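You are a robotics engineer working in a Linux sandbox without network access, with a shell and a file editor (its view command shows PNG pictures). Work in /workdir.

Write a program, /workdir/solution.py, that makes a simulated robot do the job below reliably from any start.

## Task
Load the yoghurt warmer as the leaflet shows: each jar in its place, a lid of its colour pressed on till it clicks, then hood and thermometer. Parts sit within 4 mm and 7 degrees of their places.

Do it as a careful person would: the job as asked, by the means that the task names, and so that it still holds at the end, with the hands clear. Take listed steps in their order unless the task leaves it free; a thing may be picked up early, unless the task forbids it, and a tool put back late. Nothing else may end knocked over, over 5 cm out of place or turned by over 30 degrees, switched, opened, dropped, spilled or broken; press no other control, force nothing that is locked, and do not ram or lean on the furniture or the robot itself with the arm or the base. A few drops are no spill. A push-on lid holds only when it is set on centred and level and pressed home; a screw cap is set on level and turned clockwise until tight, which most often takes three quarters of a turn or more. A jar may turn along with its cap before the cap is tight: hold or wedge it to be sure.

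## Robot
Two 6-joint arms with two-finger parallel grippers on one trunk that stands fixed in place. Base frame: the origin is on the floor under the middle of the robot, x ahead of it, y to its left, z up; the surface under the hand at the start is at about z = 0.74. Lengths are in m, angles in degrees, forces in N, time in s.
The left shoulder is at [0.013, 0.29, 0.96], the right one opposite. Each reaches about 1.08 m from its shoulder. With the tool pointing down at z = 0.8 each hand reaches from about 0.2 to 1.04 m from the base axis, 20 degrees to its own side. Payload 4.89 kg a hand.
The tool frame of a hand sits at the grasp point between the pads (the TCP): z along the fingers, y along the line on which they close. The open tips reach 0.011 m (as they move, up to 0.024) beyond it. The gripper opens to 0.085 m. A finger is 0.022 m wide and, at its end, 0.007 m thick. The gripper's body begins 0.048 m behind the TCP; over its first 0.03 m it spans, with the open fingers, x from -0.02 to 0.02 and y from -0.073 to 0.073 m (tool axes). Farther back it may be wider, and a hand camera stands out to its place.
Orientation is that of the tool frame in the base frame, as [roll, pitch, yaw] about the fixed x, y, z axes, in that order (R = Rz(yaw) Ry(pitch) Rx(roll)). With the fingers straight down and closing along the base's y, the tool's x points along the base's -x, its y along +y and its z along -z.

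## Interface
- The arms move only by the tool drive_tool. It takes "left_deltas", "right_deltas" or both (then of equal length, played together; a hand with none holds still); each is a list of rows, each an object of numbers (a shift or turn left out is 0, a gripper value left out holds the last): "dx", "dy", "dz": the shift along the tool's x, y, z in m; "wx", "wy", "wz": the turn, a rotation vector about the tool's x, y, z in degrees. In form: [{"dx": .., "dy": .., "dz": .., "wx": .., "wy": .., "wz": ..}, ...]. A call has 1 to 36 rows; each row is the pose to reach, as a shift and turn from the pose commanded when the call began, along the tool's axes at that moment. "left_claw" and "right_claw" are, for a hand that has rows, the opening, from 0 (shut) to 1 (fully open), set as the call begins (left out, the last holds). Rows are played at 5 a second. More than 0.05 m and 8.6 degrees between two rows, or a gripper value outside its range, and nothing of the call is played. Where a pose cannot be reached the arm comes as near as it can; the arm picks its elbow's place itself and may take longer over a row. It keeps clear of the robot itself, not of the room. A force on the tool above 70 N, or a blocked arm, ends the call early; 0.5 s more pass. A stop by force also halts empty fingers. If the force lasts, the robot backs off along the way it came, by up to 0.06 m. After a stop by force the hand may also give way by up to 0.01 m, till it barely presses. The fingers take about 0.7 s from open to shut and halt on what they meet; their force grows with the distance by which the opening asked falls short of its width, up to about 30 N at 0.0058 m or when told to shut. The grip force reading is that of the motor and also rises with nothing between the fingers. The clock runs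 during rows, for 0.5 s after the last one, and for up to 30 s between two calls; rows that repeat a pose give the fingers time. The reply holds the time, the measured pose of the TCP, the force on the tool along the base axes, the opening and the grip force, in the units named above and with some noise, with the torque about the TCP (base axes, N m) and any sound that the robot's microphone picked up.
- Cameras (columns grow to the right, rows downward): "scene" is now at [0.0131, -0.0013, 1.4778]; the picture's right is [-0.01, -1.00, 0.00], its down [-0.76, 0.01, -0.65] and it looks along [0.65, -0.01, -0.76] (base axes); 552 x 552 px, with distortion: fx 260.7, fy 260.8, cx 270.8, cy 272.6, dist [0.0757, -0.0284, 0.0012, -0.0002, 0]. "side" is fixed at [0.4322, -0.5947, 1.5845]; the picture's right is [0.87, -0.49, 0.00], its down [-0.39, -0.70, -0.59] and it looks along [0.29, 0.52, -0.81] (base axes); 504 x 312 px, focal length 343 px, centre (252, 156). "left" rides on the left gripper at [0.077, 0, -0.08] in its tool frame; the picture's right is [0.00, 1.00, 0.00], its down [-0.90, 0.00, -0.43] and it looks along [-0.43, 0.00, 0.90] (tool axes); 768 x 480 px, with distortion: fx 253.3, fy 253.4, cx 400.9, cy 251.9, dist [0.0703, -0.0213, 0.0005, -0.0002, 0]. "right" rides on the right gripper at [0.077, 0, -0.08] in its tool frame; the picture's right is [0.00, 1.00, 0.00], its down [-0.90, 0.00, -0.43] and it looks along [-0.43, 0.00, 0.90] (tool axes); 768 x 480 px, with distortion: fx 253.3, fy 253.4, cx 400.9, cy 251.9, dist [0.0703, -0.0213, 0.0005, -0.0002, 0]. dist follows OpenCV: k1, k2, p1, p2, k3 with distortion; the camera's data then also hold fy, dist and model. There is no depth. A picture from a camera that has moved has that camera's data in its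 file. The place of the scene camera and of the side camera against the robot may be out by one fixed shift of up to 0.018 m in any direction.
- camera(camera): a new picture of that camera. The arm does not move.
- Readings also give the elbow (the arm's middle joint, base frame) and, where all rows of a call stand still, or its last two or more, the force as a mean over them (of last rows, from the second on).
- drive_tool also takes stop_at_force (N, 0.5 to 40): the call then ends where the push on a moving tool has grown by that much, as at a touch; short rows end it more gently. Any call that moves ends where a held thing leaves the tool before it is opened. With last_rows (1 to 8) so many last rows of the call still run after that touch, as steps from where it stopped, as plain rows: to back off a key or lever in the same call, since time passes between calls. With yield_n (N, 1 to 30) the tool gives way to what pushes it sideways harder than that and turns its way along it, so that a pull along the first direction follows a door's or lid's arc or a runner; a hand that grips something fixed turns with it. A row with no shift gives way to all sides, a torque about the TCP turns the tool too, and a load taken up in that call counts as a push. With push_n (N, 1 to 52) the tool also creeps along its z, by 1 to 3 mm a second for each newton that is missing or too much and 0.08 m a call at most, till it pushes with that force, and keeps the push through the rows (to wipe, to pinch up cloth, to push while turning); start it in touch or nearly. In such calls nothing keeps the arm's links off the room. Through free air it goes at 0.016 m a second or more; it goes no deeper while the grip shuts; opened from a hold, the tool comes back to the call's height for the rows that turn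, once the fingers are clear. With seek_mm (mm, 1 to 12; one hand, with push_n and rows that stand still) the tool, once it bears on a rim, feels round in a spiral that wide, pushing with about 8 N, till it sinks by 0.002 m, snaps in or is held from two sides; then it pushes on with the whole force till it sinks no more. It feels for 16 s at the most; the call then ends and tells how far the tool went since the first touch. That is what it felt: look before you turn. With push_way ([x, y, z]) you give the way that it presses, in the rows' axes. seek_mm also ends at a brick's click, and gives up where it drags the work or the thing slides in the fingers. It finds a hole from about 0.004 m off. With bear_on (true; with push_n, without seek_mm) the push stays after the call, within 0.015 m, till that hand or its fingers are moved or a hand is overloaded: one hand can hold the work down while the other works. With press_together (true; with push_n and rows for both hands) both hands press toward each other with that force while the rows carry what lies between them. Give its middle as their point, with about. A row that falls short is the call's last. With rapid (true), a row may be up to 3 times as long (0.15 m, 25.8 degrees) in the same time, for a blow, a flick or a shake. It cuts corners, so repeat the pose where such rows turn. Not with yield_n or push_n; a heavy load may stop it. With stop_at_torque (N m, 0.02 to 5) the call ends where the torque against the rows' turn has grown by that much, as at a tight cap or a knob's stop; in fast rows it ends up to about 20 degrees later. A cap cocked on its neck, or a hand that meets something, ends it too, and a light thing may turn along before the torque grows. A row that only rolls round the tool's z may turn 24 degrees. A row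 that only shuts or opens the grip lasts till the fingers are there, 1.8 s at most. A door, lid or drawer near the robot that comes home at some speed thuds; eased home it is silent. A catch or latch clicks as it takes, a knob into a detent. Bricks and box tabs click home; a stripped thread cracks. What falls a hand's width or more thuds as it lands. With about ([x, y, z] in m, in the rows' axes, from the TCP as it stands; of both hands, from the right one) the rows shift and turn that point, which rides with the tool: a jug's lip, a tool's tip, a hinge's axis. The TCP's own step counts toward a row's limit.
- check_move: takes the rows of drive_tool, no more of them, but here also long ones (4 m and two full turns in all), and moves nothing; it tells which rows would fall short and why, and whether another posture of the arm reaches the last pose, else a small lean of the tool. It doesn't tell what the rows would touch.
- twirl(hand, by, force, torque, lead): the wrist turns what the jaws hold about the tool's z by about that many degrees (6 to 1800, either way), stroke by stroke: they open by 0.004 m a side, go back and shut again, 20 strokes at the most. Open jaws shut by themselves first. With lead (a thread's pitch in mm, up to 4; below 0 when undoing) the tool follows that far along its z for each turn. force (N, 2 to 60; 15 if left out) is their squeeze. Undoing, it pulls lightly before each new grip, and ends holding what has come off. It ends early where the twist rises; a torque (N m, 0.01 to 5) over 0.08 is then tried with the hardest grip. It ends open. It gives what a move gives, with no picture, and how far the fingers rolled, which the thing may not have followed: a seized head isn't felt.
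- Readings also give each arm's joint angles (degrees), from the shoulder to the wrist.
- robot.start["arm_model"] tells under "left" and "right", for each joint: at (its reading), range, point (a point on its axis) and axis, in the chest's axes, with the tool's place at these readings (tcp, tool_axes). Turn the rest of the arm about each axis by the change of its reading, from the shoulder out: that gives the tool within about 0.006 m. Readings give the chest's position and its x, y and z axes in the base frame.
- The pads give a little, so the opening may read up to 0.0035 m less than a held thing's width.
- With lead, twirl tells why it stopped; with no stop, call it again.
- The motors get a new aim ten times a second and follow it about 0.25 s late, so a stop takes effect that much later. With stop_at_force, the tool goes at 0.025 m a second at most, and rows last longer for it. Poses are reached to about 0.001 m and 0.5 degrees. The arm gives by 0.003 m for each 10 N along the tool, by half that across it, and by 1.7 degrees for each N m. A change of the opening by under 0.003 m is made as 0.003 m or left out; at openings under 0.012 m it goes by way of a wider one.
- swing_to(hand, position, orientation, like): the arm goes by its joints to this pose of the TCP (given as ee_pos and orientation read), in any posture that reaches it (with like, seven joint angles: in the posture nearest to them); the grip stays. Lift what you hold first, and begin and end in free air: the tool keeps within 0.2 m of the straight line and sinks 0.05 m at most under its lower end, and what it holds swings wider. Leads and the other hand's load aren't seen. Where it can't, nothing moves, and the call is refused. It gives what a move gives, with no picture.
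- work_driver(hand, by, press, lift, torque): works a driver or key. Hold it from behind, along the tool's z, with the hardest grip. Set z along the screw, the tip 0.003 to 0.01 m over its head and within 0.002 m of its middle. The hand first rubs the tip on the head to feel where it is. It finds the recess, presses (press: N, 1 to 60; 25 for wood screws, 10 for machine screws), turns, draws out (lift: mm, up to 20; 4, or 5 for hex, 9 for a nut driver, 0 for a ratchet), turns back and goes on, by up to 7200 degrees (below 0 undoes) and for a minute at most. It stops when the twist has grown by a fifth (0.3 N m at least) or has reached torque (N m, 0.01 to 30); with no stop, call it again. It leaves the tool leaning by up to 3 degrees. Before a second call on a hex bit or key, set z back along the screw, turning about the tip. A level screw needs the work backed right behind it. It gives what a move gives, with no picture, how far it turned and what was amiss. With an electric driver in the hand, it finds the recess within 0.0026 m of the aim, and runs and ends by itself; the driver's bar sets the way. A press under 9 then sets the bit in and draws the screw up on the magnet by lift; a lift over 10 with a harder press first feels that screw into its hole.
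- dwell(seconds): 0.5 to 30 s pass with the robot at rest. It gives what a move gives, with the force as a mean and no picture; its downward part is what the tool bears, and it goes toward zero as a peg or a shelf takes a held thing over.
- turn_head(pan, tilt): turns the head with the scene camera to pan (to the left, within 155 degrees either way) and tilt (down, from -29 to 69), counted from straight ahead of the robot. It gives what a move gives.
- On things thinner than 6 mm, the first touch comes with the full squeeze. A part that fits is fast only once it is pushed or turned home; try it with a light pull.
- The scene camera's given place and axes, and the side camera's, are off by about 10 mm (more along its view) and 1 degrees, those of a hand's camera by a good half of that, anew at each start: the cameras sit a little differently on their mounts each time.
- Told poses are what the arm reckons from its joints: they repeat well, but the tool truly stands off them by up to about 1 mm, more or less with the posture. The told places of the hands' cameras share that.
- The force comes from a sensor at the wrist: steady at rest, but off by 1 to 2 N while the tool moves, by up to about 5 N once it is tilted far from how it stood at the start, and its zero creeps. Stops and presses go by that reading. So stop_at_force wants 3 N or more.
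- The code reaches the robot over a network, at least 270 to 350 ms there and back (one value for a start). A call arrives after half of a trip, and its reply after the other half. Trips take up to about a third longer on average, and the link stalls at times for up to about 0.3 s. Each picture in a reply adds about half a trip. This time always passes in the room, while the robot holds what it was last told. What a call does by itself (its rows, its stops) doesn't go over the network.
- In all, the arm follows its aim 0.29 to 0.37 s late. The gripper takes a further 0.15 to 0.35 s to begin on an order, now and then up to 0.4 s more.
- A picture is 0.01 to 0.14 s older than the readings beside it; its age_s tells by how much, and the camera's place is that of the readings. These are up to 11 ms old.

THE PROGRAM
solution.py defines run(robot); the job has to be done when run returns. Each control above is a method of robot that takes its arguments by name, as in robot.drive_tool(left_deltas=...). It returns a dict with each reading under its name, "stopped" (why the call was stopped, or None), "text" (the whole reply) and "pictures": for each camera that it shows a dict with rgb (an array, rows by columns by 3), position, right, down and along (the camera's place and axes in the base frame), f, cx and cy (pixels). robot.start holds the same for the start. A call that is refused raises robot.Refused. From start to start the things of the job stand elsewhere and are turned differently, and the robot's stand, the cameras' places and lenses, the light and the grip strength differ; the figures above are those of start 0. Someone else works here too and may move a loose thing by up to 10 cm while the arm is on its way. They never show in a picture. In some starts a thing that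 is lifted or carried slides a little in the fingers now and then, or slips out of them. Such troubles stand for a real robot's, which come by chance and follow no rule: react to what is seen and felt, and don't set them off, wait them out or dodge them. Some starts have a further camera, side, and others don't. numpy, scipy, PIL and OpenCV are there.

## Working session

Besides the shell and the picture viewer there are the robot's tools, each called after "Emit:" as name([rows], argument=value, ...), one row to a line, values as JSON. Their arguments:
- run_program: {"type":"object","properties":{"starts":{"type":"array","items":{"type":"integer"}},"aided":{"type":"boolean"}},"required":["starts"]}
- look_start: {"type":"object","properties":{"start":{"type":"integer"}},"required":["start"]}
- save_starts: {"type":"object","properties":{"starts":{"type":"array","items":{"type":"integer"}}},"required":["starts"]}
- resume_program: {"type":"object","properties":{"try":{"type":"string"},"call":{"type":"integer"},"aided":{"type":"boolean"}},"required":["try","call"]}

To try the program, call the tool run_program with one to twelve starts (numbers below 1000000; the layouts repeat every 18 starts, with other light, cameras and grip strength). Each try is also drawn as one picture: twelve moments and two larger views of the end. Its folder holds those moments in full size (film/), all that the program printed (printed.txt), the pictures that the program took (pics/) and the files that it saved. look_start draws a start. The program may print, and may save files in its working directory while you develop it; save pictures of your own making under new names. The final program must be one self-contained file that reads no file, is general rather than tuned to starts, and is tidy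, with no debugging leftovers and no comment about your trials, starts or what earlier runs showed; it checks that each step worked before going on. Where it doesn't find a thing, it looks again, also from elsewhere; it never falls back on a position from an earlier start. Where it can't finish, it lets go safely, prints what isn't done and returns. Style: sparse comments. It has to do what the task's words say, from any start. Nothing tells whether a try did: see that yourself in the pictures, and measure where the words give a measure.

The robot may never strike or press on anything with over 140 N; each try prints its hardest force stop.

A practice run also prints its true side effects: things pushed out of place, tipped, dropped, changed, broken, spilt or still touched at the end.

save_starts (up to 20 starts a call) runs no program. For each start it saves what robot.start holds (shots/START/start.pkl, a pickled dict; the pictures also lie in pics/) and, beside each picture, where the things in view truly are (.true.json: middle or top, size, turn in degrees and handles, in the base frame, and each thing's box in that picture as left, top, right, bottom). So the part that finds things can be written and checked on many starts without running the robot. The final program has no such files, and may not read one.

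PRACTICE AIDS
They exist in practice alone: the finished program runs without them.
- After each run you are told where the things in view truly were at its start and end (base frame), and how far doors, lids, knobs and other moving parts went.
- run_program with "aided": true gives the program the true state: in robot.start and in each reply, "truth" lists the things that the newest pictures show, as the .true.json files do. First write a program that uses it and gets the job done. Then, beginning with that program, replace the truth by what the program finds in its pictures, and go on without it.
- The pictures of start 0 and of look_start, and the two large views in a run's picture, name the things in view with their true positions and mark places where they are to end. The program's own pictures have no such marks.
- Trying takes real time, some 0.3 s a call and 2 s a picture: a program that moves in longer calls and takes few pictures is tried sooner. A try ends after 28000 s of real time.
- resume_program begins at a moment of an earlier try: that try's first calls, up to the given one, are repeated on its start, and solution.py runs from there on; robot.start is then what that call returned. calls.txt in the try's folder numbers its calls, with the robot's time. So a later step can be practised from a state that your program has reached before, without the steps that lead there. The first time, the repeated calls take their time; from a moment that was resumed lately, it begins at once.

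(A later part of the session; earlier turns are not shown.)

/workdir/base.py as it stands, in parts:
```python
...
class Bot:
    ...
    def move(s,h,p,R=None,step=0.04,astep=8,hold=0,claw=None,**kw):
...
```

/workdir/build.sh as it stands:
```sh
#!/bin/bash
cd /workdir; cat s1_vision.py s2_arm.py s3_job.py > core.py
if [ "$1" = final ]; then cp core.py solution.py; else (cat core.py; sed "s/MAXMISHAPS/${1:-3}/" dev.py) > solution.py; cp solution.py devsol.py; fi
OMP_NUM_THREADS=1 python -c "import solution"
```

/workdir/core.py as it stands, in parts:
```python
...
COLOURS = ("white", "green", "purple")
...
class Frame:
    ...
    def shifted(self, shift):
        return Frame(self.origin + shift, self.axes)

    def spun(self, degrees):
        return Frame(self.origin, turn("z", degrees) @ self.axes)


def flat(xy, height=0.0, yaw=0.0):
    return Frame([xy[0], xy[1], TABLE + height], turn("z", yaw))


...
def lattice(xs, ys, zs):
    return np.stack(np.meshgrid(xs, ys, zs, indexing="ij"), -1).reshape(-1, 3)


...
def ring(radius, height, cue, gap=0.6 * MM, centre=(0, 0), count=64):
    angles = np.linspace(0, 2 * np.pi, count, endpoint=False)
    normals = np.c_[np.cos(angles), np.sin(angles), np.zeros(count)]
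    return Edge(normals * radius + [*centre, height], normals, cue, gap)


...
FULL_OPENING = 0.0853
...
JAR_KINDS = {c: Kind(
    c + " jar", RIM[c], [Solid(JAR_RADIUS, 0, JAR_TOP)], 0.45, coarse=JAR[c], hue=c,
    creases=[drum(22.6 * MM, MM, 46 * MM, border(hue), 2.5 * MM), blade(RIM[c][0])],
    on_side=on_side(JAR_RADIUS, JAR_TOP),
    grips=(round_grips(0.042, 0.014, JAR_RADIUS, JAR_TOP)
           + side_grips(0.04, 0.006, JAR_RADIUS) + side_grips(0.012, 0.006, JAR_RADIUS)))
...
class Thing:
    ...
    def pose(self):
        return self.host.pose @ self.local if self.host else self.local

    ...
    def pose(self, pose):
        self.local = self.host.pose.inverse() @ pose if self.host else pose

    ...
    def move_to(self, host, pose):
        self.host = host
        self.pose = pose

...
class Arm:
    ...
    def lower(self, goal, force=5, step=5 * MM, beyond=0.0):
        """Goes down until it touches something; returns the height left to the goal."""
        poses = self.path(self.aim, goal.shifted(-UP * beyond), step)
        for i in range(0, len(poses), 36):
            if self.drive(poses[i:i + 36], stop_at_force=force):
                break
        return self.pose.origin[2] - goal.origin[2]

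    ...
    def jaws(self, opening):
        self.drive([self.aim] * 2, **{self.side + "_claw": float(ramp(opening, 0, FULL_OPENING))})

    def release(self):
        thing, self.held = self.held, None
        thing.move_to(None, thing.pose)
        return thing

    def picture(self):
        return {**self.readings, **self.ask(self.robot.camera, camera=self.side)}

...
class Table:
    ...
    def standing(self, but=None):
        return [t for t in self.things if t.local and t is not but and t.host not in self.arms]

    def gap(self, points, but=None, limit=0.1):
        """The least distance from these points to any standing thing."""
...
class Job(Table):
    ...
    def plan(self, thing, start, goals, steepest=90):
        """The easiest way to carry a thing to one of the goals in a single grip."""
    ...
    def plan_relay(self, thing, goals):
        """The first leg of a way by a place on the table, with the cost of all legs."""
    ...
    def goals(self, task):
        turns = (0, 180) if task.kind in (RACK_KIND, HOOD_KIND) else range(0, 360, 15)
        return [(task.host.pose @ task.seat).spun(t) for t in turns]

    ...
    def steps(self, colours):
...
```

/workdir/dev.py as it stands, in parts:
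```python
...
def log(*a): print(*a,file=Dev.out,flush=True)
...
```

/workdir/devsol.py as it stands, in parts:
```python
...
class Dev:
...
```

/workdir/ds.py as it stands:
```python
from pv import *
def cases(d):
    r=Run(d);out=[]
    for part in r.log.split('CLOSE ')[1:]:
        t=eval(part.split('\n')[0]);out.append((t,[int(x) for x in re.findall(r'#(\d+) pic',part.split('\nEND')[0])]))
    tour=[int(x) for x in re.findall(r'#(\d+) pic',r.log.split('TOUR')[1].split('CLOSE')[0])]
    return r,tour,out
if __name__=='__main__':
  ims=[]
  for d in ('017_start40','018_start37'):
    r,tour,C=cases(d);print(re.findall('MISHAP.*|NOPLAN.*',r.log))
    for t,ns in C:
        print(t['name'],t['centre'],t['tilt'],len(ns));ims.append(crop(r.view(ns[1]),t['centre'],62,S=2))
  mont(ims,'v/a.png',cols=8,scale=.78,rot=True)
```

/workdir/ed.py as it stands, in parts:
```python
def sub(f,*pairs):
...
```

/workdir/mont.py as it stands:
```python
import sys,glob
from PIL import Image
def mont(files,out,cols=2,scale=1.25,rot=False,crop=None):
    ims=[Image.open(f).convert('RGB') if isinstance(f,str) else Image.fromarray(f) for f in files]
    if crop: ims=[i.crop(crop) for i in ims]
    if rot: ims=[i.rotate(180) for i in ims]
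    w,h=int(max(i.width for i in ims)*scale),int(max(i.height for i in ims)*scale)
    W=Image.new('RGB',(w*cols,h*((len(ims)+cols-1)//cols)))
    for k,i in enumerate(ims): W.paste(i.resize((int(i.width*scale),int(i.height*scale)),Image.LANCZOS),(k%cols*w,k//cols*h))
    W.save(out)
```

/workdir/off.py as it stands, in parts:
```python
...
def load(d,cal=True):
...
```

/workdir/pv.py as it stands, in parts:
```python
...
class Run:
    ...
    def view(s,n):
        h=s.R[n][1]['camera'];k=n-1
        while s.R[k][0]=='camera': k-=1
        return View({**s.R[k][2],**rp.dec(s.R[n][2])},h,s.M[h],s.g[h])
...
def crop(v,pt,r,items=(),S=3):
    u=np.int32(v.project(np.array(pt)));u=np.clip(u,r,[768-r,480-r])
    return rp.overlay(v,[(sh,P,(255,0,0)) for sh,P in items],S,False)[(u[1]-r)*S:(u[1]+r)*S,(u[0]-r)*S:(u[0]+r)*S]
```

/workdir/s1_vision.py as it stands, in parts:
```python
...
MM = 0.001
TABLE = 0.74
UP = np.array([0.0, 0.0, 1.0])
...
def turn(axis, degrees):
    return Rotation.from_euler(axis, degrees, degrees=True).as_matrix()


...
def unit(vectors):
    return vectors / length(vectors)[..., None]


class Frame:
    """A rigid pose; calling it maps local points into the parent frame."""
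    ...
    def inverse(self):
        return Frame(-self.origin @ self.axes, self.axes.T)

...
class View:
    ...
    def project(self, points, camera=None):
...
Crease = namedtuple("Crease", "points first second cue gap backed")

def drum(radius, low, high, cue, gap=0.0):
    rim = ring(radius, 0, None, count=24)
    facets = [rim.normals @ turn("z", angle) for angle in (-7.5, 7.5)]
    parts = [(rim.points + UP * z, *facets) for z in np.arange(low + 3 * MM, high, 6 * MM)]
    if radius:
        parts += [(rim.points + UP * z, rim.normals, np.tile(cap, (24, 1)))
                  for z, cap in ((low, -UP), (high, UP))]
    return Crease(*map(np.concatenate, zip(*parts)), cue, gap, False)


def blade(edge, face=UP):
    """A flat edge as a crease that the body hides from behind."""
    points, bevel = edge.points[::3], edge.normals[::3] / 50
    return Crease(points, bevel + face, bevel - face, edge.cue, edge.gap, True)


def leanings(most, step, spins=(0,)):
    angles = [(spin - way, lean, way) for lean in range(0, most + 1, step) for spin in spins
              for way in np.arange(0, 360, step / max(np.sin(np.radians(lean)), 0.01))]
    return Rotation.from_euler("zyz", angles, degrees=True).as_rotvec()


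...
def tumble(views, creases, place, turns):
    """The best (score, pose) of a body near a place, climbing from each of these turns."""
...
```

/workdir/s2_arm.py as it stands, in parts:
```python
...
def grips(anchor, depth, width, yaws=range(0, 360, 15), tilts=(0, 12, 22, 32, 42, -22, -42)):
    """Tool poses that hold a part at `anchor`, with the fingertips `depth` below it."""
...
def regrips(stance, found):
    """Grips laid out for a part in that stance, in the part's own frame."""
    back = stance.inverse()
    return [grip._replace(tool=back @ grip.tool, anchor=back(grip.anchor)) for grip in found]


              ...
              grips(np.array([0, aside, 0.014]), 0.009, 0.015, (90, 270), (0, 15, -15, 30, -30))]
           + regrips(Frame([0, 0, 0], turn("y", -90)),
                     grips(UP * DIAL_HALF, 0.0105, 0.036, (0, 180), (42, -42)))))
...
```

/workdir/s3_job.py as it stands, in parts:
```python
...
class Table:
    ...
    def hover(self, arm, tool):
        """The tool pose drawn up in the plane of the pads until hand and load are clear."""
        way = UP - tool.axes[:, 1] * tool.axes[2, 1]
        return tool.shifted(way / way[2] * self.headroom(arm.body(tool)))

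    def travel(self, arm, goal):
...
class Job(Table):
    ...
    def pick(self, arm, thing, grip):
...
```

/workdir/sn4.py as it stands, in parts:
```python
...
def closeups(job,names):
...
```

View /workdir/runs/028_start15/film.png

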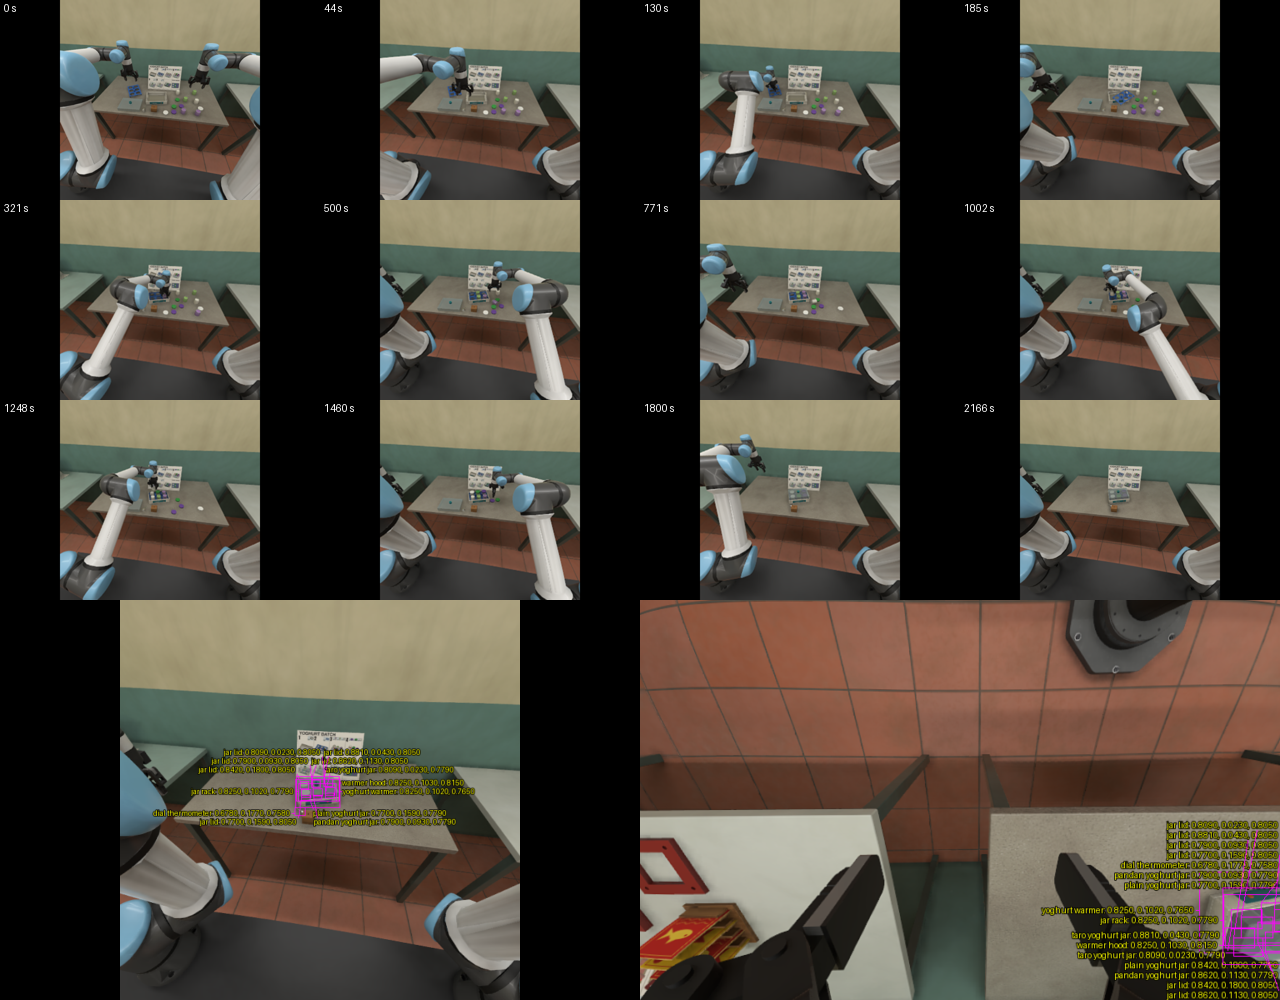

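```bash
cd /workdir && grep -nE "  spot .*thermometer" runs/028_start15/log.txt | sed -E 's/(^[0-9]+):.*(block \[[^]]*\]).*(thermometer .*)/\1 \2 \3/' | cut -c1-120; cat lay.py | head -50; cat reach.py | head -40; ls shots | head -30
```

```text
79:  spot None thermometer [602 226 -12]
163 block [625 120   0] thermometer [602 226 -12]
386 block [625 120   0] thermometer [602 226 -12]
580 block [625 120   0] thermometer [602 226 -12]
786 block [625 120   0] thermometer [602 226 -12]
987 block [625 120   0] thermometer [602 226 -12]
1184 block [625 118   0] thermometer [662 152  59]
1291 block [625 118   0] thermometer [662 152  59]
1350 block [625 118   0] thermometer [662 152  59]
1409 block [625 118   0] thermometer [662 151  60]
1468 block [625 118   0] thermometer [662 152  59]
1527 block [625 118   0] thermometer [662 152  59]
from off import *
import json
def job(d):
    V,T=load(d);P=pickle.load(open('v/big_'+os.path.basename(d),'rb'))
    S=400
    im=np.full((330,520,3),235,np.uint8)
    def px(p): return np.int32(np.c_[(0.72-np.atleast_2d(p)[:,1])*S,(1.17-np.atleast_2d(p)[:,0])*S])
    for s in(1,-1): cv2.circle(im,tuple(map(int,px([.06,.42*s])[0])),int(.91*S),(200,150,150) if s>0 else (150,150,220),1)
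    for t in T:
        F=flat(t['centre'],0,t['yaw']);n=t['name'];c=tuple(map(int,px(t['centre'])[0]))
        if 'lid' in n: cv2.circle(im,c,11,(90,90,90),1)
        elif 'yoghurt jar' in n: cv2.circle(im,c,10,{'pl':(255,255,255),'pa':(0,200,0),'ta':(140,0,200)}[n[:2]],-1)
        elif 'therm' in n:
            cv2.polylines(im,[px(F([[0,.036,0],[0,-.03,0]])),px(F([[.018,-.03,0],[-.018,-.03,0]]))],0,(255,0,0),2)
        else:
            a,b=np.array(t['size'][:2])/2
            cv2.polylines(im,[px(F([[a,b,0],[a,-b,0],[-a,-b,0],[-a,b,0]]))],1,(0,0,255) if 'rack' in n else (0,150,150) if 'hood' in n else (0,0,0),1)
            if n=='yoghurt warmer': cv2.polylines(im,[px(F([[.07,-b,0],[-.07,-b,0]]))],0,(0,160,160),3)
    cv2.fillPoly(im,[px(P[3]([[.025,.028,0],[.025,-.028,0],[-.025,-.028,0],[-.025,.028,0]]))],(200,140,60))
    cv2.polylines(im,[px(P[4]([[0,.21,0],[0,-.21,0]]))],0,(0,0,0),2)
    cv2.putText(im,str(int(d.split('start')[1])%18),(5,20),0,.7,(0,0,0),2);im[0]=0;im[:,0]=0
    return im
R=par(job,[d for d in DS if not d.endswith('start0')]);mont(R,'v/a.png',cols=4,scale=.9)
import re,numpy as np
for blk in open('dump.txt').read().split('== ')[1:]:
    L=blk.split('\n'); out=[]
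    for l in L[1:]:
        m=re.match(r'\s+(.*?) (\[.*?\])',l)
        if not m: continue
        p=eval(m[2]); dl=np.hypot(p[0]-.06,p[1]-.42); dr=np.hypot(p[0]-.06,p[1]+.42)
        if dl>0.89 or 'warmer' in m[1] and 'hood' not in m[1]: out.append('%s %.2f/%.2f'%(m[1].split()[-1][:4],dl,dr))
    print(L[0].split()[0],' '.join(out))
0
1
10
11
12
13
14
15
16
17
2
3
4
5
6
7
8
9
```

```bash
cd /workdir && cat off.py | head -40; ls shots/15 shots/15/pics; ls v | head -40; python - <<'E'
import json,glob
for f in glob.glob('shots/15/pics/*scene*.true.json'):
    for t in json.load(open(f)): print({k:v for k,v in t.items() if k in('name','centre','yaw','size','tilt')})
E
cat rp.py | head -50
```

```text
import pickle,glob,time,sys,os
import numpy as np,cv2
np.set_printoptions(precision=1,suppress=True,linewidth=170)
cv2.setNumThreads(1)
from s1_vision import *
from mont import mont
DS=sorted(glob.glob('runs/00[56]_*'))
def load(d,cal=True):
    V={'left':[],'right':[]};T={}
    M=pickle.load(open('v/cal_'+os.path.basename(d),'rb')) if cal else {'left':np.zeros(6),'right':np.zeros(6)}
    for s in V:
        fs=sorted(glob.glob(d+f'/p*_{s}_*.pkl')); rs=[pickle.load(open(f,'rb')) for f in fs]
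        grey=np.median([View(r,s,M[s]).grey for r in rs[:4]],0)
        for f,r in zip(fs,rs):
            v=View(r,s,M[s],grey);v.tag=f[:-4].split('_')[-1];V[s].append(v)
            for t in r['truth']:
                if not any(k[0]==t['name'] and np.allclose(k[1],t['centre'],atol=.01) for k in T): T[(t['name'],tuple(t['centre']))]=t
    return V,list(T.values())
def err(T,name,pose):
    t=min([t for t in T if name in t['name']],key=lambda t:length(t['centre'][:2]-pose.xy))
    return np.r_[(pose.xy-t['centre'][:2])*1e3,wrap(pose.yaw-t['yaw'],180)]
def draw(v,items):
    im=np.ascontiguousarray(v.picture['rgb']).copy()
    for shape,pose in items:
        for e in shape:
            for u in np.rint(v.project(pose(e.points))).astype(int):
                if 0<=u[0]<768 and 0<=u[1]<480: im[u[1],u[0]]=(255,0,0)
    return im
def par(f,xs=DS):
    from multiprocessing import Pool
    with Pool(2) as p: return p.map(f,xs,1)
shots/15:
pics
start.pkl

shots/15/pics:
000_left.json
000_left.png
000_left.true.json
000_right.json
000_right.png
000_right.true.json
000_scene.json
000_scene.png
000_scene.true.json
000_side.json
000_side.png
000_side.true.json
a.png
b.png
big_005_start18
big_005_start19
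big_005_start20
big_005_start21
big_005_start22
big_005_start23
big_005_start24
big_005_start25
big_005_start26
big_005_start27
big_005_start28
big_005_start29
big_006_start0
big_006_start30
big_006_start31
big_006_start32
big_006_start33
big_006_start34
big_006_start35
c.png
cal_005_start18
cal_005_start19
cal_005_start20
cal_005_start21
cal_005_start22
cal_005_start23
cal_005_start24
cal_005_start25
cal_005_start26
cal_005_start27
cal_005_start28
cal_005_start29
cal_006_start0
cal_006_start30
cal_006_start31
cal_006_start32
cal_006_start33
cal_006_start34
"""rp.py RUN n1 n2 ... : replays the run's own program, draws the fits made after those picture calls into v/a.png"""
import sys,pickle,cv2,numpy as np,glob,importlib.util
from mont import mont
def records(d):
    f=open(d+'/rec.pkl','rb');out=[]
    while True:
        try: out.append(pickle.load(f))
        except EOFError: return out
def dec(r): return {**r,'pictures':{c:{**p,'rgb':cv2.imdecode(p['rgb'],1)} for c,p in r['pictures'].items()}}
class Replay:
    Refused=ZeroDivisionError
    def __init__(s,d,last=1e9): s.R=records(d);s.start=s.R[0];s.i=0;s.last=last
    def __getattr__(s,name):
        def call(**k):
            s.i+=1
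            if s.i>s.last: raise SystemExit
            n,_,r=s.R[s.i];assert n==name,(s.i,n,name);return dec(r)
        return call
def module(d):
    sp=importlib.util.spec_from_file_location('m',d+'/solution.py');m=importlib.util.module_from_spec(sp);sys.modules['m']=m;sp.loader.exec_module(m);return m
def overlay(v,items,S=2,mask=True):
    im=v.picture['rgb'].copy()
    if mask: im[np.isnan(v.image[...,0]),2]+=20
    im=cv2.resize(im,None,fx=S,fy=S,interpolation=cv2.INTER_CUBIC)
    for shape,pose,c in items:
        for e in shape:
            for u in (v.project(pose(e.points))+.5)*S: cv2.circle(im,(int(u[0]),int(u[1])),1,c,-1)
    return im
def rundir(a): return sorted(glob.glob(f'runs/*_start{a}'))[-1] if a.isdigit() else 'runs/'+a
if __name__=='__main__':
    raw=sys.argv[1]=='raw'
    if raw: del sys.argv[1]
    d=rundir(sys.argv[1]);ns=list(map(int,sys.argv[2:]))
    if raw:
        R=records(d);mont([list(dec(R[n][2])['pictures'].values())[0]['rgb'] for n in ns],'v/a.png',cols=min(2,len(ns)),scale=1,rot=True);sys.exit()
    m=module(d);D={}
    def hook(views,shape,pose,r):
        if m.Dev.n in ns: D.setdefault(m.Dev.n,(views[-1],[]))[1].append((shape,r.pose,(255,0,0)))
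    m.Dev.hook=hook
    try: m.run(Replay(d,max(ns)),False)
    except SystemExit: pass
    mont([overlay(*D[n],mask=False) for n in ns if n in D],'v/a.png',cols=min(2,len(ns)),scale=.55,rot=True)Traceback (most recent call last):
  File "<stdin>", line 3, in <module>
AttributeError: 'str' object has no attribute 'items'
```

```bash
cd /workdir && cat > mc.py <<'E'
"""Monte Carlo: a part is moved by <=10cm, close to other things; is there a plan?"""
import re,glob,sys,pickle,time
import core
from core import *
np.set_printoptions(precision=1,suppress=True,linewidth=170)
class R:
    Refused=ZeroDivisionError
    start=pickle.load(open('shots/15/start.pkl','rb'))
def layouts():
    out={}
    for f in sorted(glob.glob('runs/*/log.txt')):
        n=int(f.split('start')[1].split('/')[0])%18
        L=[l for l in open(f) if l.startswith('  spot')]
        if len(L)>2 and 'warmer' in L[1] and 'leaflet' in L[1] and 'NONE' not in L[1]+L[2]:
            out[n]=[[float(x) for x in m.split()] for m in re.findall(r'\[([^]]*)\]',L[1]+L[2])]
    return out
def make(P,stage):
    j=Job(R)
    for a in j.arms: a.pose=a.aim=a.home
    for t,p in zip(j.things,P): t.pose=flat(np.array(p[:2])/1e3,t.kind.rest,p[2])
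    j.outline=cv2.convexHull(np.float32([t.pose.xy for t in j.standing()]))
    for i,tasks in enumerate(j.steps(COLOURS*2)):
        if i==stage: return j,tasks
        for task in tasks:
            t=next(t for t in j.things if t.kind is task.kind and t not in j.fitted)
            t.move_to(task.host,task.host.pose@task.seat);j.fitted.append(t)
def dense(t):
    pts=[]
    for s in t.kind.solids:
        if s.radius: pts+=[s.frame(ring(s.radius,z,None,count=32).points) for z in np.linspace(-1,1,7)*s.half[2]]
        else: pts+=[s.frame(lattice(*[np.linspace(-1,1,21)]*2,[-1,0,1])*s.half)]
    return np.concatenate(pts)
def way(j,t,task):
    j.strains.clear()
    p=j.plan(t,t.pose,j.goals(task),t.kind.steepest)
    if p.cost>9:
        r=j.plan_relay(t,j.goals(task))
        if r.cost<p.cost: return 'relay',r
    return ('direct' if p.thing else 'NONE'),p
if __name__=='__main__':
    L=layouts();stage=int(sys.argv[1]);N=int(sys.argv[2]);near=float(sys.argv[3]);rng=np.random.default_rng(1);cnt={}
    print(sorted(L))
    for n,P in sorted(L.items()):
        j,tasks=make(P,stage)
        for k in range(N):
            task=tasks[rng.integers(len(tasks))];t=[t for t in j.things if t.kind is task.kind][rng.integers(1+(stage in(1,2)))];old=t.pose;D=dense(t)
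            for _ in range(300):
                a=rng.uniform(0,7);p=old.shifted(np.r_[np.cos(a),np.sin(a),0]*rng.uniform(.02,.1)).spun(rng.uniform(-180,180) if stage==4 else rng.uniform(-40,40))
                g=j.gap(p(D),t)
                if .001<g<near: break
            else: continue
            t.pose=p;w,pl=way(j,t,task);cnt[w]=cnt.get(w,0)+1
            if w=='NONE': print(n,t.kind.name,p.origin*1e3,'%.0f gap %.0f'%(p.yaw,g*1e3),flush=True)
            t.pose=old
    print(cnt)
E
export OMP_NUM_THREADS=1; ./build.sh 3; (time python mc.py 4 8 .02) > /tmp/m4.txt 2>&1 & (time python mc.py 2 8 .012) > /tmp/m2.txt 2>&1; wait; tail -40 /tmp/m4.txt /tmp/m2.txt 2>/dev/null || (cat /tmp/m4.txt /tmp/m2.txt | cut -c1-150 | head -80)
```

```text
[0, 1, 2, 3, 4, 5, 6, 7, 8, 9, 10, 11, 12, 13, 14, 15, 16, 17]
6 thermometer [928.2  -3.8 758. ] 32 gap 18
6 thermometer [935.3  -1.2 758. ] 35 gap 18
6 thermometer [964.6  18.5 758. ] -96 gap 7
6 thermometer [952.    4.6 758. ] -13 gap 10
7 thermometer [570.3 144.7 758. ] -150 gap 6
{'direct': 43, 'relay': 87, 'NONE': 5}

real	1m33.840s
user	1m33.500s
sys	0m0.084s
[0, 1, 2, 3, 4, 5, 6, 7, 8, 9, 10, 11, 12, 13, 14, 15, 16, 17]
{'direct': 133, 'relay': 3}

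real	0m41.675s
user	0m41.415s
sys	0m0.052s
```

```bash
cd /workdir && cat ed.py; python - <<'E'
from ed import sub
sub('s2_arm.py','''           + regrips(Frame([0, 0, 0], turn("y", -90)),''','''           + [grip for along in (0.025, 0.05) for grip in
              grips(np.array([along, 0, 0]), 0.007, 0.005, (0, 180), range(-45, 46, 15))]
           + regrips(Frame([0, 0, 0], turn("y", -90)),''')
E
export OMP_NUM_THREADS=1; ./build.sh 3; (time python mc.py 4 8 .02; python mc.py 0 5 .02) > /tmp/m4.txt 2>&1 & (time python mc.py 1 10 .012;python mc.py 3 5 .02) > /tmp/m2.txt 2>&1; wait; cat /tmp/m4.txt /tmp/m2.txt | cut -c1-150 | head -80
```

```text
def sub(f,*pairs):
    s=open(f).read()
    for a,b in zip(pairs[::2],pairs[1::2]):
        if isinstance(a,tuple):
            i=s.index(a[0]);j=s.index(a[1],i) if a[1] else len(s);s=s[:i]+b+s[j:]
        else:
            assert s.count(a)==1,(s.count(a),a);s=s.replace(a,b)
    open(f,'w').write(s)
[0, 1, 2, 3, 4, 5, 6, 7, 8, 9, 10, 11, 12, 13, 14, 15, 16, 17]
6 thermometer [952.    4.6 758. ] -13 gap 10
{'direct': 43, 'relay': 91, 'NONE': 1}

real	1m57.436s
user	1m57.167s
sys	0m0.032s
[0, 1, 2, 3, 4, 5, 6, 7, 8, 9, 10, 11, 12, 13, 14, 15, 16, 17]
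{'direct': 89, 'relay': 1}
[0, 1, 2, 3, 4, 5, 6, 7, 8, 9, 10, 11, 12, 13, 14, 15, 16, 17]
0 white jar [1037.  -167.7  740. ] 36 gap 4
5 green jar [974.8 -54.  740. ] -38 gap 3
13 green jar [1006.5  -74.   740. ] 27 gap 4
16 white jar [1047.8  -38.3  740. ] 18 gap 5
{'direct': 156, 'relay': 13, 'NONE': 4}

real	1m6.994s
user	1m6.427s
sys	0m0.080s
[0, 1, 2, 3, 4, 5, 6, 7, 8, 9, 10, 11, 12, 13, 14, 15, 16, 17]
{'direct': 90}
```

```bash
cd /workdir && cat pv.py mont.py; cat > t33.py <<'E'
from ds import *
ims=[]
for d in ('017_start40',):
    r,tour,C=cases(d)
    for t,ns in C:
        print(t['name'],t['centre'],t['tilt'],t['yaw'],len(ns))
        if t['name'].endswith('jar') and t['tilt']>20: ims+=[crop(r.view(n),t['centre'],55,S=2) for n in ns[:5]]
mont(ims,'v/a.png',cols=5,scale=1,rot=True)
E
OMP_NUM_THREADS=1 python t33.py; cat sn4.py sn4a.py
```

```text
"""offline access to recorded views with the current core"""
from core import *
import rp,re,sys
from mont import mont
from functools import lru_cache
cv2.setNumThreads(1)
np.set_printoptions(precision=1,suppress=True,linewidth=170)
class Run:
    def __init__(s,d):
        s.d=rp.rundir(str(d));s.R=rp.records(s.d);s.log=open(s.d+'/log.txt').read()
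        s.pics=[n for n in range(1,len(s.R)) if s.R[n][0]=='camera']
        m=re.search(r'^STATE=(.*)$',open(s.d+'/solution.py').read(),re.M)
        if m:
            A=eval(m.group(1))['arms'];s.M={h:np.array(a[0]) for h,a in zip(('right','left'),A)};s.g={h:np.float32(a[1]) for h,a in zip(('right','left'),A)};return
        c=[np.array(x.split(),float)*MM for x in re.findall(r'cal \[(.*?)\]',s.log)];s.M={'right':c[-2],'left':c[-1]}
        s.pics=[n for n in range(1,len(s.R)) if s.R[n][0]=='camera'];s.g={h:None for h in s.M}
        for h in s.M: s.g[h]=np.median([table_grey(rp.dec(s.R[n][2])['pictures'][h]) for n in [n for n in s.pics if s.R[n][1]['camera']==h][:6]],0)
    def view(s,n):
        h=s.R[n][1]['camera'];k=n-1
        while s.R[k][0]=='camera': k-=1
        return View({**s.R[k][2],**rp.dec(s.R[n][2])},h,s.M[h],s.g[h])
    def truth(s,n,name,near=None):
        c=[t for t in s.R[n][2]['truth'] if name in t['name']]
        if near is None: near=np.array(s.R[n-1][2][s.R[n][1]['camera']+'_ee_pos'])
        t=min(c,key=lambda t:length(t['centre']-near))
        return Frame(np.array(t['centre'])-UP*t['size'][2]/2,turn('z',t['yaw'])),t
    def after(s,pat): return [int(x) for x in re.findall(pat+r'[\s\S]*?#(\d+) pic',s.log)]
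def crop(v,pt,r,items=(),S=3):
    u=np.int32(v.project(np.array(pt)));u=np.clip(u,r,[768-r,480-r])
    return rp.overlay(v,[(sh,P,(255,0,0)) for sh,P in items],S,False)[(u[1]-r)*S:(u[1]+r)*S,(u[0]-r)*S:(u[0]+r)*S]
import sys,glob
from PIL import Image
def mont(files,out,cols=2,scale=1.25,rot=False,crop=None):
    ims=[Image.open(f).convert('RGB') if isinstance(f,str) else Image.fromarray(f) for f in files]
    if crop: ims=[i.crop(crop) for i in ims]
    if rot: ims=[i.rotate(180) for i in ims]
    w,h=int(max(i.width for i in ims)*scale),int(max(i.height for i in ims)*scale)
    W=Image.new('RGB',(w*cols,h*((len(ims)+cols-1)//cols)))
    for k,i in enumerate(ims): W.paste(i.resize((int(i.width*scale),int(i.height*scale)),Image.LANCZOS),(k%cols*w,k//cols*h))
    W.save(out)
dial thermometer [0.575, 0.467, 0.816] 180 4.0 5
jar lid [0.754, 0.284, 0.769] 147 -40.0 5
jar lid [0.761, 0.213, 0.77] 145 -153.0 5
plain yoghurt jar [0.772, 0.144, 0.786] 55 125.0 5
plain yoghurt jar [0.664, 0.134, 0.769] 0 150.0 5
jar lid [0.722, 0.052, 0.746] 180 -57.0 5
jar lid [0.917, 0.025, 0.746] 180 -56.0 3
jar lid [0.755, 0.018, 0.754] 161 -68.0 5
jar lid [0.743, -0.022, 0.755] 158 -176.0 5
pandan yoghurt jar [0.953, -0.066, 0.769] 0 87.0 3
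taro yoghurt jar [0.769, -0.127, 0.765] 90 -69.0 5
def drop(job,thing,xy,tilt=0,spin=0):
    job.strains.clear()
    p=job.plan(thing,thing.pose,[flat(xy,.085+thing.kind.rest,t) for t in (range(0,360,15) if len(thing.kind.yaws)==1 else [thing.pose.yaw+spin])])
    if not p.arm: log('NOPLAN',thing.kind.name);return
    job.pick(p.arm,thing,p.grip)
    tool=p.goal@thing.local.inverse()
    tool=min((tool@Frame([0,0,0],turn('y',s*tilt)) for s in(1,-1)),key=lambda t:p.arm.wrist(t)[1])
    job.travel(p.arm,job.hover(p.arm,tool))
    p.arm.release();p.arm.jaws(FULL_OPENING);thing.pose=None
    p.arm.move(p.arm.aim.shifted([-.04,0,.04]))
def closeups(job,names):
    seen={}
    pic=Arm.picture
    def picture(s):
        r=pic(s)
        for t in Dev.truth: seen[t['name'],*np.int32(np.array(t['centre'])*100)]=t
        return r
    Arm.picture=picture;log('TOUR');job.tour();Arm.picture=pic
    rng=np.random.default_rng(1)
    for t in sorted(seen.values(),key=lambda t:-t['centre'][1]):
        c=np.array(t['centre'])
        if t['name'].split()[-1] in names and c[2]>.7 and not any(length(o.pose.xy-c[:2])<.004 and o.kind.name[-3:]==t['name'][-3:] for o in job.standing()):
            log('CLOSE',t);top=c+rng.uniform(-.012,.012,3)
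            arm=min(job.arms,key=lambda a:length(a.shoulder-top))
            for o in ((0,0,.2),(0,-.11,.17),(-.11,0,.17),(0,.11,.17),(.09,0,.17)):
                with suppress(Mishap): job.look([arm],top+o,top)
    log('END')
def drop(job,thing,xy,tilt=0,spin=0):
    job.strains.clear()
    p=job.plan(thing,thing.pose,[flat(xy,.085+thing.kind.rest,t) for t in (range(0,360,15) if len(thing.kind.yaws)==1 else [thing.pose.yaw+spin])])
    if not p.arm: log('NOPLAN',thing.kind.name);return
    job.pick(p.arm,thing,p.grip)
    tool=p.goal@thing.local.inverse()
    tool=min((tool@Frame([0,0,0],turn('y',s*tilt)) for s in(1,-1)),key=lambda t:p.arm.wrist(t)[1])
    job.travel(p.arm,job.hover(p.arm,tool))
    p.arm.release();p.arm.jaws(FULL_OPENING);thing.pose=None
    p.arm.move(p.arm.aim.shifted([-.04,0,.04]))
def closeups(job,names):
    seen={}
    pic=Arm.picture
    def picture(s):
        r=pic(s)
        for t in Dev.truth: seen[t['name'],*np.int32(np.array(t['centre'])*100)]=t
        return r
    Arm.picture=picture;log('TOUR');job.tour();Arm.picture=pic
    rng=np.random.default_rng(1)
    for t in sorted(seen.values(),key=lambda t:-t['centre'][1]):
        c=np.array(t['centre'])
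        if t['name'].split()[-1] in names and c[2]>.7 and not any(length(o.pose.xy-c[:2])<.004 and o.kind.name[-3:]==t['name'][-3:] for o in job.standing()):
            log('CLOSE',t);top=c+rng.uniform(-.012,.012,3)
            arm=min(job.arms,key=lambda a:length(a.shoulder-top))
            for o in ((0,0,.2),(0,-.11,.17),(-.11,0,.17),(0,.11,.17),(.09,0,.17)):
                with suppress(Mishap): job.look([arm],top+o,top)
    log('END')
def snippet(job):
    Dev.limit=30
    rng=np.random.default_rng(SEED);W=job.warmer.pose
    for i,thing in enumerate([j for j in job.jars if j not in job.fitted]+job.lids):
        with suppress(Mishap):
            if i%3==2: drop(job,thing,W([rng.uniform(-.1,.1),rng.uniform(-.07,.07),0])[:2])
            else: drop(job,thing,thing.pose.xy+.25*(W.xy-thing.pose.xy),rng.uniform(30,55))
    with suppress(Mishap): drop(job,job.thermometer,job.hood.pose([.05,.02,0])[:2])
    closeups(job,('jar','lid','thermometer'))
```

View /workdir/v/a.png

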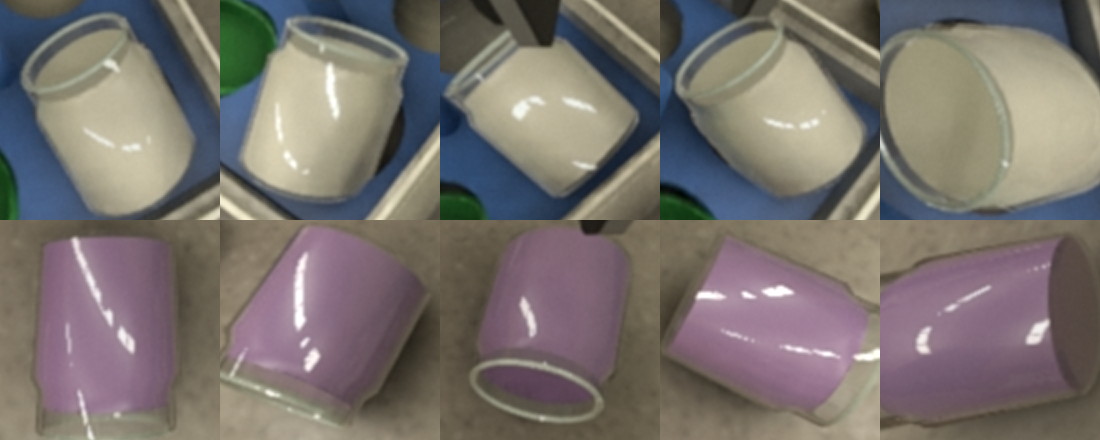

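```bash
cd /workdir && cat > t33.py <<'E'
from ds import *
ims=[]
r,tour,C=cases('017_start40')
for t,ns in C:
    if t['name'].endswith('jar') and t['tilt']>20:
        V=[r.view(n) for n in ns];c={'pl':'white','ta':'purple'}[t['name'][:2]]
        s,P=tumble(V,JAR_KINDS[c].creases,np.array(t['centre']),leanings(180,20));print(s,P.origin,P.axes[:,2],(P(UP*.029)-t['centre'])*1e3)
        for v in V:
            z=P.axes[:,2];w=unit(np.cross(z,v.camera.origin-P(UP*.029)))
            g=np.arange(-10,70,.3)*MM;h=np.arange(-35,35,.3)*MM
            pts=P.origin+g[::-1,None,None]*z+h[None,:,None]*w
            im=cv2.remap(v.picture['rgb'],np.float32(v.project(pts)),None,cv2.INTER_CUBIC)
            for k in range(0,70,10): im[int((70-k)/.3),::6]=(255,0,0)
            for k in (-22.6,22.6): im[::6,int((35+k)/.3)]=(255,255,0)
            ims.append(im)
mont(ims,'v/a.png',cols=5,scale=1.1)
E
OMP_NUM_THREADS=1 python t33.py
```

```text
0.6911730831467828 [0.7 0.1 0.8] [0.8 0.2 0.6] [-0.2  0.1 -0.7]
0.5245814991399657 [ 0.8 -0.1  0.8] [-0.9 -0.3 -0. ] [-0.   0.1  1.8]
```

View /workdir/v/a.png

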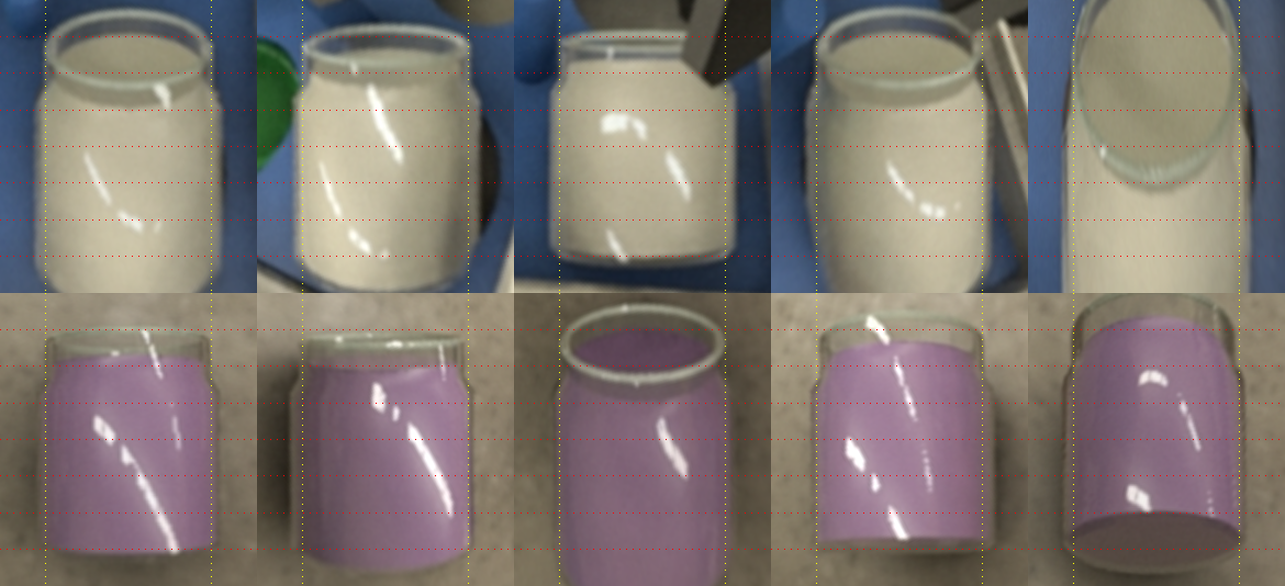

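```bash
cd /workdir && cat > sn7a.py <<'E'
def snippet(job):
    Dev.limit=30
    rng=np.random.default_rng(SEED);W=job.warmer.pose
    spots=[(.0,.0),(.15,.02),(-.15,.03),(.06,-.116),(-.07,-.118),(.08,.03)]
    for thing,(x,y) in zip([j for j in job.jars if j not in job.fitted],spots):
        with suppress(Mishap):
            job.strains.clear()
            inside=abs(x)<.1 and abs(y)<.1
            xy=W([x,y,0])[:2]
            if not inside and job.gap(np.array([[*xy,TABLE+.02]]),job.warmer)<.04: xy=thing.pose.xy
            a=rng.uniform(0,360)
            p=job.plan(thing,thing.pose,[flat(xy,.075 if inside else .04,a+t)@thing.kind.on_side for t in range(0,360,30)])
            if not p.arm: log('NOPLAN');continue
            job.pick(p.arm,thing,p.grip)
            tool=p.goal@thing.local.inverse()
            job.travel(p.arm,job.hover(p.arm,tool));p.arm.lower(tool)
            p.arm.release();p.arm.jaws(FULL_OPENING);thing.pose=None
            p.arm.move(p.arm.aim.shifted([-.02,0,.08]))
    closeups(job,('jar',))
E
grep -n -A1 "^ADVANCE" runs/016_start36/log.txt | head -8 | cut -c1-100; grep -n -B2 "^ADVANCE" runs/016_start36/log.txt | head -12 | cut -c1-120;  grep -n -B6 "^ADVANCE" runs/016_start37/log.txt | grep '#' | head -8 | cut -c1-120; grep -n -B6 "^ADVANCE" runs/013_start13/log.txt | grep '#' | head -8 | cut -c1-120; head -5 runs/016_start36/calls.txt
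```

```text
82:ADVANCE [1] cpu38
83-PICK left rack grip(w15 lean0) cpu38
--
116:ADVANCE [6] cpu39
117-PICK left green jar grip(w50 lean0) cpu40
--
150:ADVANCE [5] cpu41
151-PICK right purple jar grip(w50 lean0) cpu42
80-  examine_thermometer [ 628.5 -162.9  758. ] y63.6 
81-  spot None thermometer [ 628 -162   63]
82:ADVANCE [1] cpu38
--
114-    fit s0.88 v0.80 [0.4 0.2 0. ] [0.  0.  0.1]
115-  refit True rack [ 0.4  0.2 10. ] y0.1 
116:ADVANCE [6] cpu39
--
148-    fit s0.90 v1.00 [0.2 0.5 0. ] [ 0.  0. -0.]
149-  refit True green jar [ 0.4 37.3  0. ] y-30.0 
150:ADVANCE [5] cpu41
--
76-  #47~ t129 l [459.6 156.9 107.9] F [-0.2 -0.2  0.7] w85.2   
77-  #48 pic left
350-  #172 t426 r [700.3 108.5 111.5] F [ 0.  -0.2 -0.3] w12.7 {'_claw': 0.15}  
351-  #173~ t427 r [700.2 108.4 106.5] F [-0.4 -0.3 -0.3] w12.7   
352-  #174 t429 r [700.5 108.6  96.8] F [ 0.5 -0.3  0.6] w12.7 {'force': 5}  touch
353-  #175 t432 r [700.3 109.3  95.2] F [-5.7 -4.9 27.8] w13.2 {'ush_n': 28, 'h_way': [0.0, -0.0, 1.0]} {'heard': 'snap'
354-  #176~ t433 r [700.5 107.7 114.5] F [ 0.  -1.1 -0.5] w12.7   
355-  #177~ t435 r [700.1 108.9 129.5] F [-0.3 -0.7 -1.1] w12.7   
76-  #47~ t129 l [524.1 161.6 108.1] F [-0.7 -0.1 -0.3] w85.3   
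77-  #48 pic left
360-  #177 t432 r [738.4 104.6 111.2] F [ 0.   0.2 -0.6] w12.7 {'_claw': 0.15}  
361-  #178~ t433 r [737.4 104.5 106.7] F [ 0.2 -0.1 -0.2] w12.7   
362-  #179 t435 r [737.4 104.7  97.1] F [-0.1 -0.1  0.7] w12.7 {'force': 5}  touch
363-  #180 t438 r [737.8 104.5  95.5] F [-5.7 -3.9 28.5] w13.2 {'ush_n': 28} {'heard': 'snap'} 
364-  #181~ t439 r [736.5 104.2 125.7] F [ 0.2  0.3 -0.8] w12.7   
365-  #182~ t441 r [737.6 104.4 142. ] F [ 0.1  0.  -0.7] w12.7   
1 1.2 s drive_tool
2 2.7 s drive_tool
3 6.5 s drive_tool
4 8.0 s drive_tool
5 8.2 s camera
```

```bash
cd /workdir && export OMP_NUM_THREADS=1; for r in 016_start36 016_start37; do sed -n '100,116p' runs/$r/log.txt | grep -E '#|ADV' | cut -c1-60; echo; done; python - <<'E'
from ed import sub
sub('s1_vision.py',('def drum(','def blade('),'''def lathe(profile, cue, gap=0.0):
    """The creases of a convex round body, from (radius, height) pairs going up."""
    out = ring(1, 0, None, count=24).normals
    (radius, low), (_, high) = profile[:2]
    facets = [out @ turn("z", angle) for angle in (-7.5, 7.5)]
    parts = [(out * radius + UP * z, *facets) for z in np.arange(low + 3 * MM, high, 6 * MM)]
    slopes = [(1, 0), *np.diff(profile, axis=0), (-1, 0)]
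    faces = [unit(out * rise - UP * run) for run, rise in slopes]
    parts += [(out * r + UP * z, *pair) for (r, z), *pair in zip(profile, faces, faces[1:]) if r]
    return Crease(*map(np.concatenate, zip(*parts)), cue, gap, False)


def drum(radius, low, high, cue, gap=0.0):
    return lathe([(radius, low), (radius, high)], cue, gap)


''')
E
./build.sh 3; (echo SEED=1; cat sn4.py sn7a.py) > sn7.py; python resume.py 016_start36 60 sn7.py
```

```text
  #60~ t159 l [784.8  12.7 131.9] F [-0.3  0.4 -1. ] w14.0  
  #61 t166 l [785.7  12.7  60. ] F [-0.7 -0.1  1. ] w14.0 {'
  #62 t167 l [785.7  12.7  59.9] F [ 0.  -0.2  0.2] w20.8 {'
  #63~ t170 l [785.1  13.  111.8] F [-0.1 -0.1 -0.9] w20.8  
  #64 t172 l [785.1  13.  111.7] F [-0.5 -0.6 -0.8] w84.8 {'
  #65 pic left
ADVANCE [6] cpu39

  #60~ t155 l [661.7 145.6 131.5] F [-0.1  0.2 -0.3] w13.9  
  #61 t162 l [661.7 145.2  60.2] F [0.  0.1 0.7] w13.9 {'for
  #62 t164 l [661.7 145.2  60.2] F [-0.1  0.1  1.1] w20.8 {'
  #63~ t166 l [661.4 145.3 112.4] F [ 0.   0.4 -0.2] w20.8  
  #64 t168 l [661.4 145.4 112.1] F [ 0.1  0.2 -0.2] w85.2 {'
  #65 pic left
ADVANCE [6] cpu38

state after call 65
```

Emit:
resume_program(try="016_start36", call=64, aided=true)

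```text
start 36: the program ran to its end; ended at 508 s after 157 calls; force stops 0; side effects: none; picture: runs/029_start36/film.png
truly, at the start (base frame, m): yoghurt warmer middle [0.749, 0.014, 0.765], turned -3.0 degrees; jar rack middle [0.839, 0.419, 0.769], turned -179.0 degrees; plain yoghurt jar middle [0.971, -0.198, 0.769], turned 114.0 degrees; plain yoghurt jar middle [0.664, -0.272, 0.769], turned 151.0 degrees; pandan yoghurt jar middle [0.659, -0.437, 0.769], turned -24.0 degrees; pandan yoghurt jar middle [0.754, 0.169, 0.769], turned 2.0 degrees; taro yoghurt jar middle [0.887, -0.306, 0.769], turned -162.0 degrees; taro yoghurt jar middle [0.783, -0.254, 0.769], turned 163.0 degrees; warmer hood middle [0.608, 0.332, 0.771], turned -90.0 degrees; dial thermometer middle [0.641, -0.138, 0.758], turned -28.0 degrees; jar lid middle [0.55, -0.077, 0.746], turned -88.0 degrees; jar lid middle [0.839, -0.399, 0.746], turned -132.0 degrees; jar lid middle [0.727, -0.131, 0.746], turned 29.0 degrees; jar lid middle [0.549, -0.238, 0.746], turned -95.0 degrees; jar lid middle [0.817, -0.153, 0.746], turned 36.0 degrees; jar lid middle [0.726, -0.355, 0.746], turned 166.0 degrees
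truly, at the end (base frame, m): yoghurt warmer middle [0.749, 0.014, 0.765], turned -3.0 degrees; jar rack middle [0.749, 0.014, 0.779], turned 177.0 degrees; plain yoghurt jar middle [0.971, -0.208, 0.765], turned -48.0 degrees; plain yoghurt jar middle [0.747, 0.021, 0.797], turned -161.0 degrees; pandan yoghurt jar middle [0.642, -0.429, 0.765], turned -97.0 degrees; pandan yoghurt jar middle [0.766, 0.173, 0.765], turned 131.0 degrees; taro yoghurt jar middle [0.819, 0.042, 0.787], turned 114.0 degrees; taro yoghurt jar middle [0.761, -0.254, 0.765], turned -129.0 degrees; warmer hood middle [0.608, 0.332, 0.771], turned -90.0 degrees; dial thermometer middle [0.641, -0.138, 0.758], turned -28.0 degrees; jar lid middle [0.55, -0.077, 0.746], turned -88.0 degrees; jar lid middle [0.839, -0.399, 0.746], turned -132.0 degrees; jar lid middle [0.727, -0.131, 0.746], turned 29.0 degrees; jar lid middle [0.549, -0.238, 0.746], turned -95.0 degrees; jar lid middle [0.817, -0.153, 0.746], turned 36.0 degrees; jar lid middle [0.726, -0.355, 0.746], turned 166.0 degrees
```

```bash
cd /workdir && export OMP_NUM_THREADS=1; (echo SEED=2; cat sn4.py sn7a.py) > sn7.py; python resume.py 016_start37 60 sn7.py
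```

```text
state after call 65
```

Emit:
resume_program(try="016_start37", call=64, aided=true)

```text
start 37: the program ran to its end; ended at 484 s after 156 calls; force stops 0; side effects: none; picture: runs/030_start37/film.png
truly, at the start (base frame, m): yoghurt warmer middle [0.662, 0.182, 0.765], turned -90.0 degrees; jar rack middle [0.71, 0.463, 0.769], turned -90.0 degrees; plain yoghurt jar middle [0.574, -0.294, 0.769], turned 135.0 degrees; plain yoghurt jar middle [0.577, -0.017, 0.769], turned -95.0 degrees; pandan yoghurt jar middle [0.662, -0.12, 0.769], turned -174.0 degrees; pandan yoghurt jar middle [0.697, -0.005, 0.769], turned 166.0 degrees; taro yoghurt jar middle [0.661, -0.274, 0.769], turned 82.0 degrees; taro yoghurt jar middle [0.907, -0.166, 0.769], turned 53.0 degrees; warmer hood middle [0.516, 0.473, 0.771], turned 101.0 degrees; dial thermometer middle [0.434, 0.185, 0.758], turned -24.0 degrees; jar lid middle [0.814, -0.099, 0.746], turned 29.0 degrees; jar lid middle [0.573, -0.142, 0.746], turned -110.0 degrees; jar lid middle [0.498, 0.051, 0.746], turned -24.0 degrees; jar lid middle [0.489, -0.29, 0.746], turned -95.0 degrees; jar lid middle [0.468, -0.07, 0.746], turned -54.0 degrees; jar lid middle [0.486, -0.179, 0.746], turned -25.0 degrees
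truly, at the end (base frame, m): yoghurt warmer middle [0.662, 0.182, 0.765], turned -90.0 degrees; jar rack middle [0.663, 0.183, 0.779], turned -90.0 degrees; plain yoghurt jar middle [0.534, 0.112, 0.765], turned 91.0 degrees; plain yoghurt jar middle [0.629, 0.187, 0.786], turned -142.0 degrees; pandan yoghurt jar middle [0.67, -0.145, 0.765], turned -27.0 degrees; pandan yoghurt jar middle [0.53, 0.257, 0.765], turned 100.0 degrees; taro yoghurt jar middle [0.661, 0.353, 0.765], turned 151.0 degrees; taro yoghurt jar middle [0.697, 0.11, 0.785], turned 131.0 degrees; warmer hood middle [0.516, 0.473, 0.771], turned 101.0 degrees; dial thermometer middle [0.434, 0.185, 0.758], turned -24.0 degrees; jar lid middle [0.814, -0.099, 0.746], turned 29.0 degrees; jar lid middle [0.573, -0.142, 0.746], turned -110.0 degrees; jar lid middle [0.498, 0.051, 0.746], turned -24.0 degrees; jar lid middle [0.489, -0.29, 0.746], turned -95.0 degrees; jar lid middle [0.468, -0.07, 0.746], turned -54.0 degrees; jar lid middle [0.486, -0.179, 0.746], turned -25.0 degrees
```

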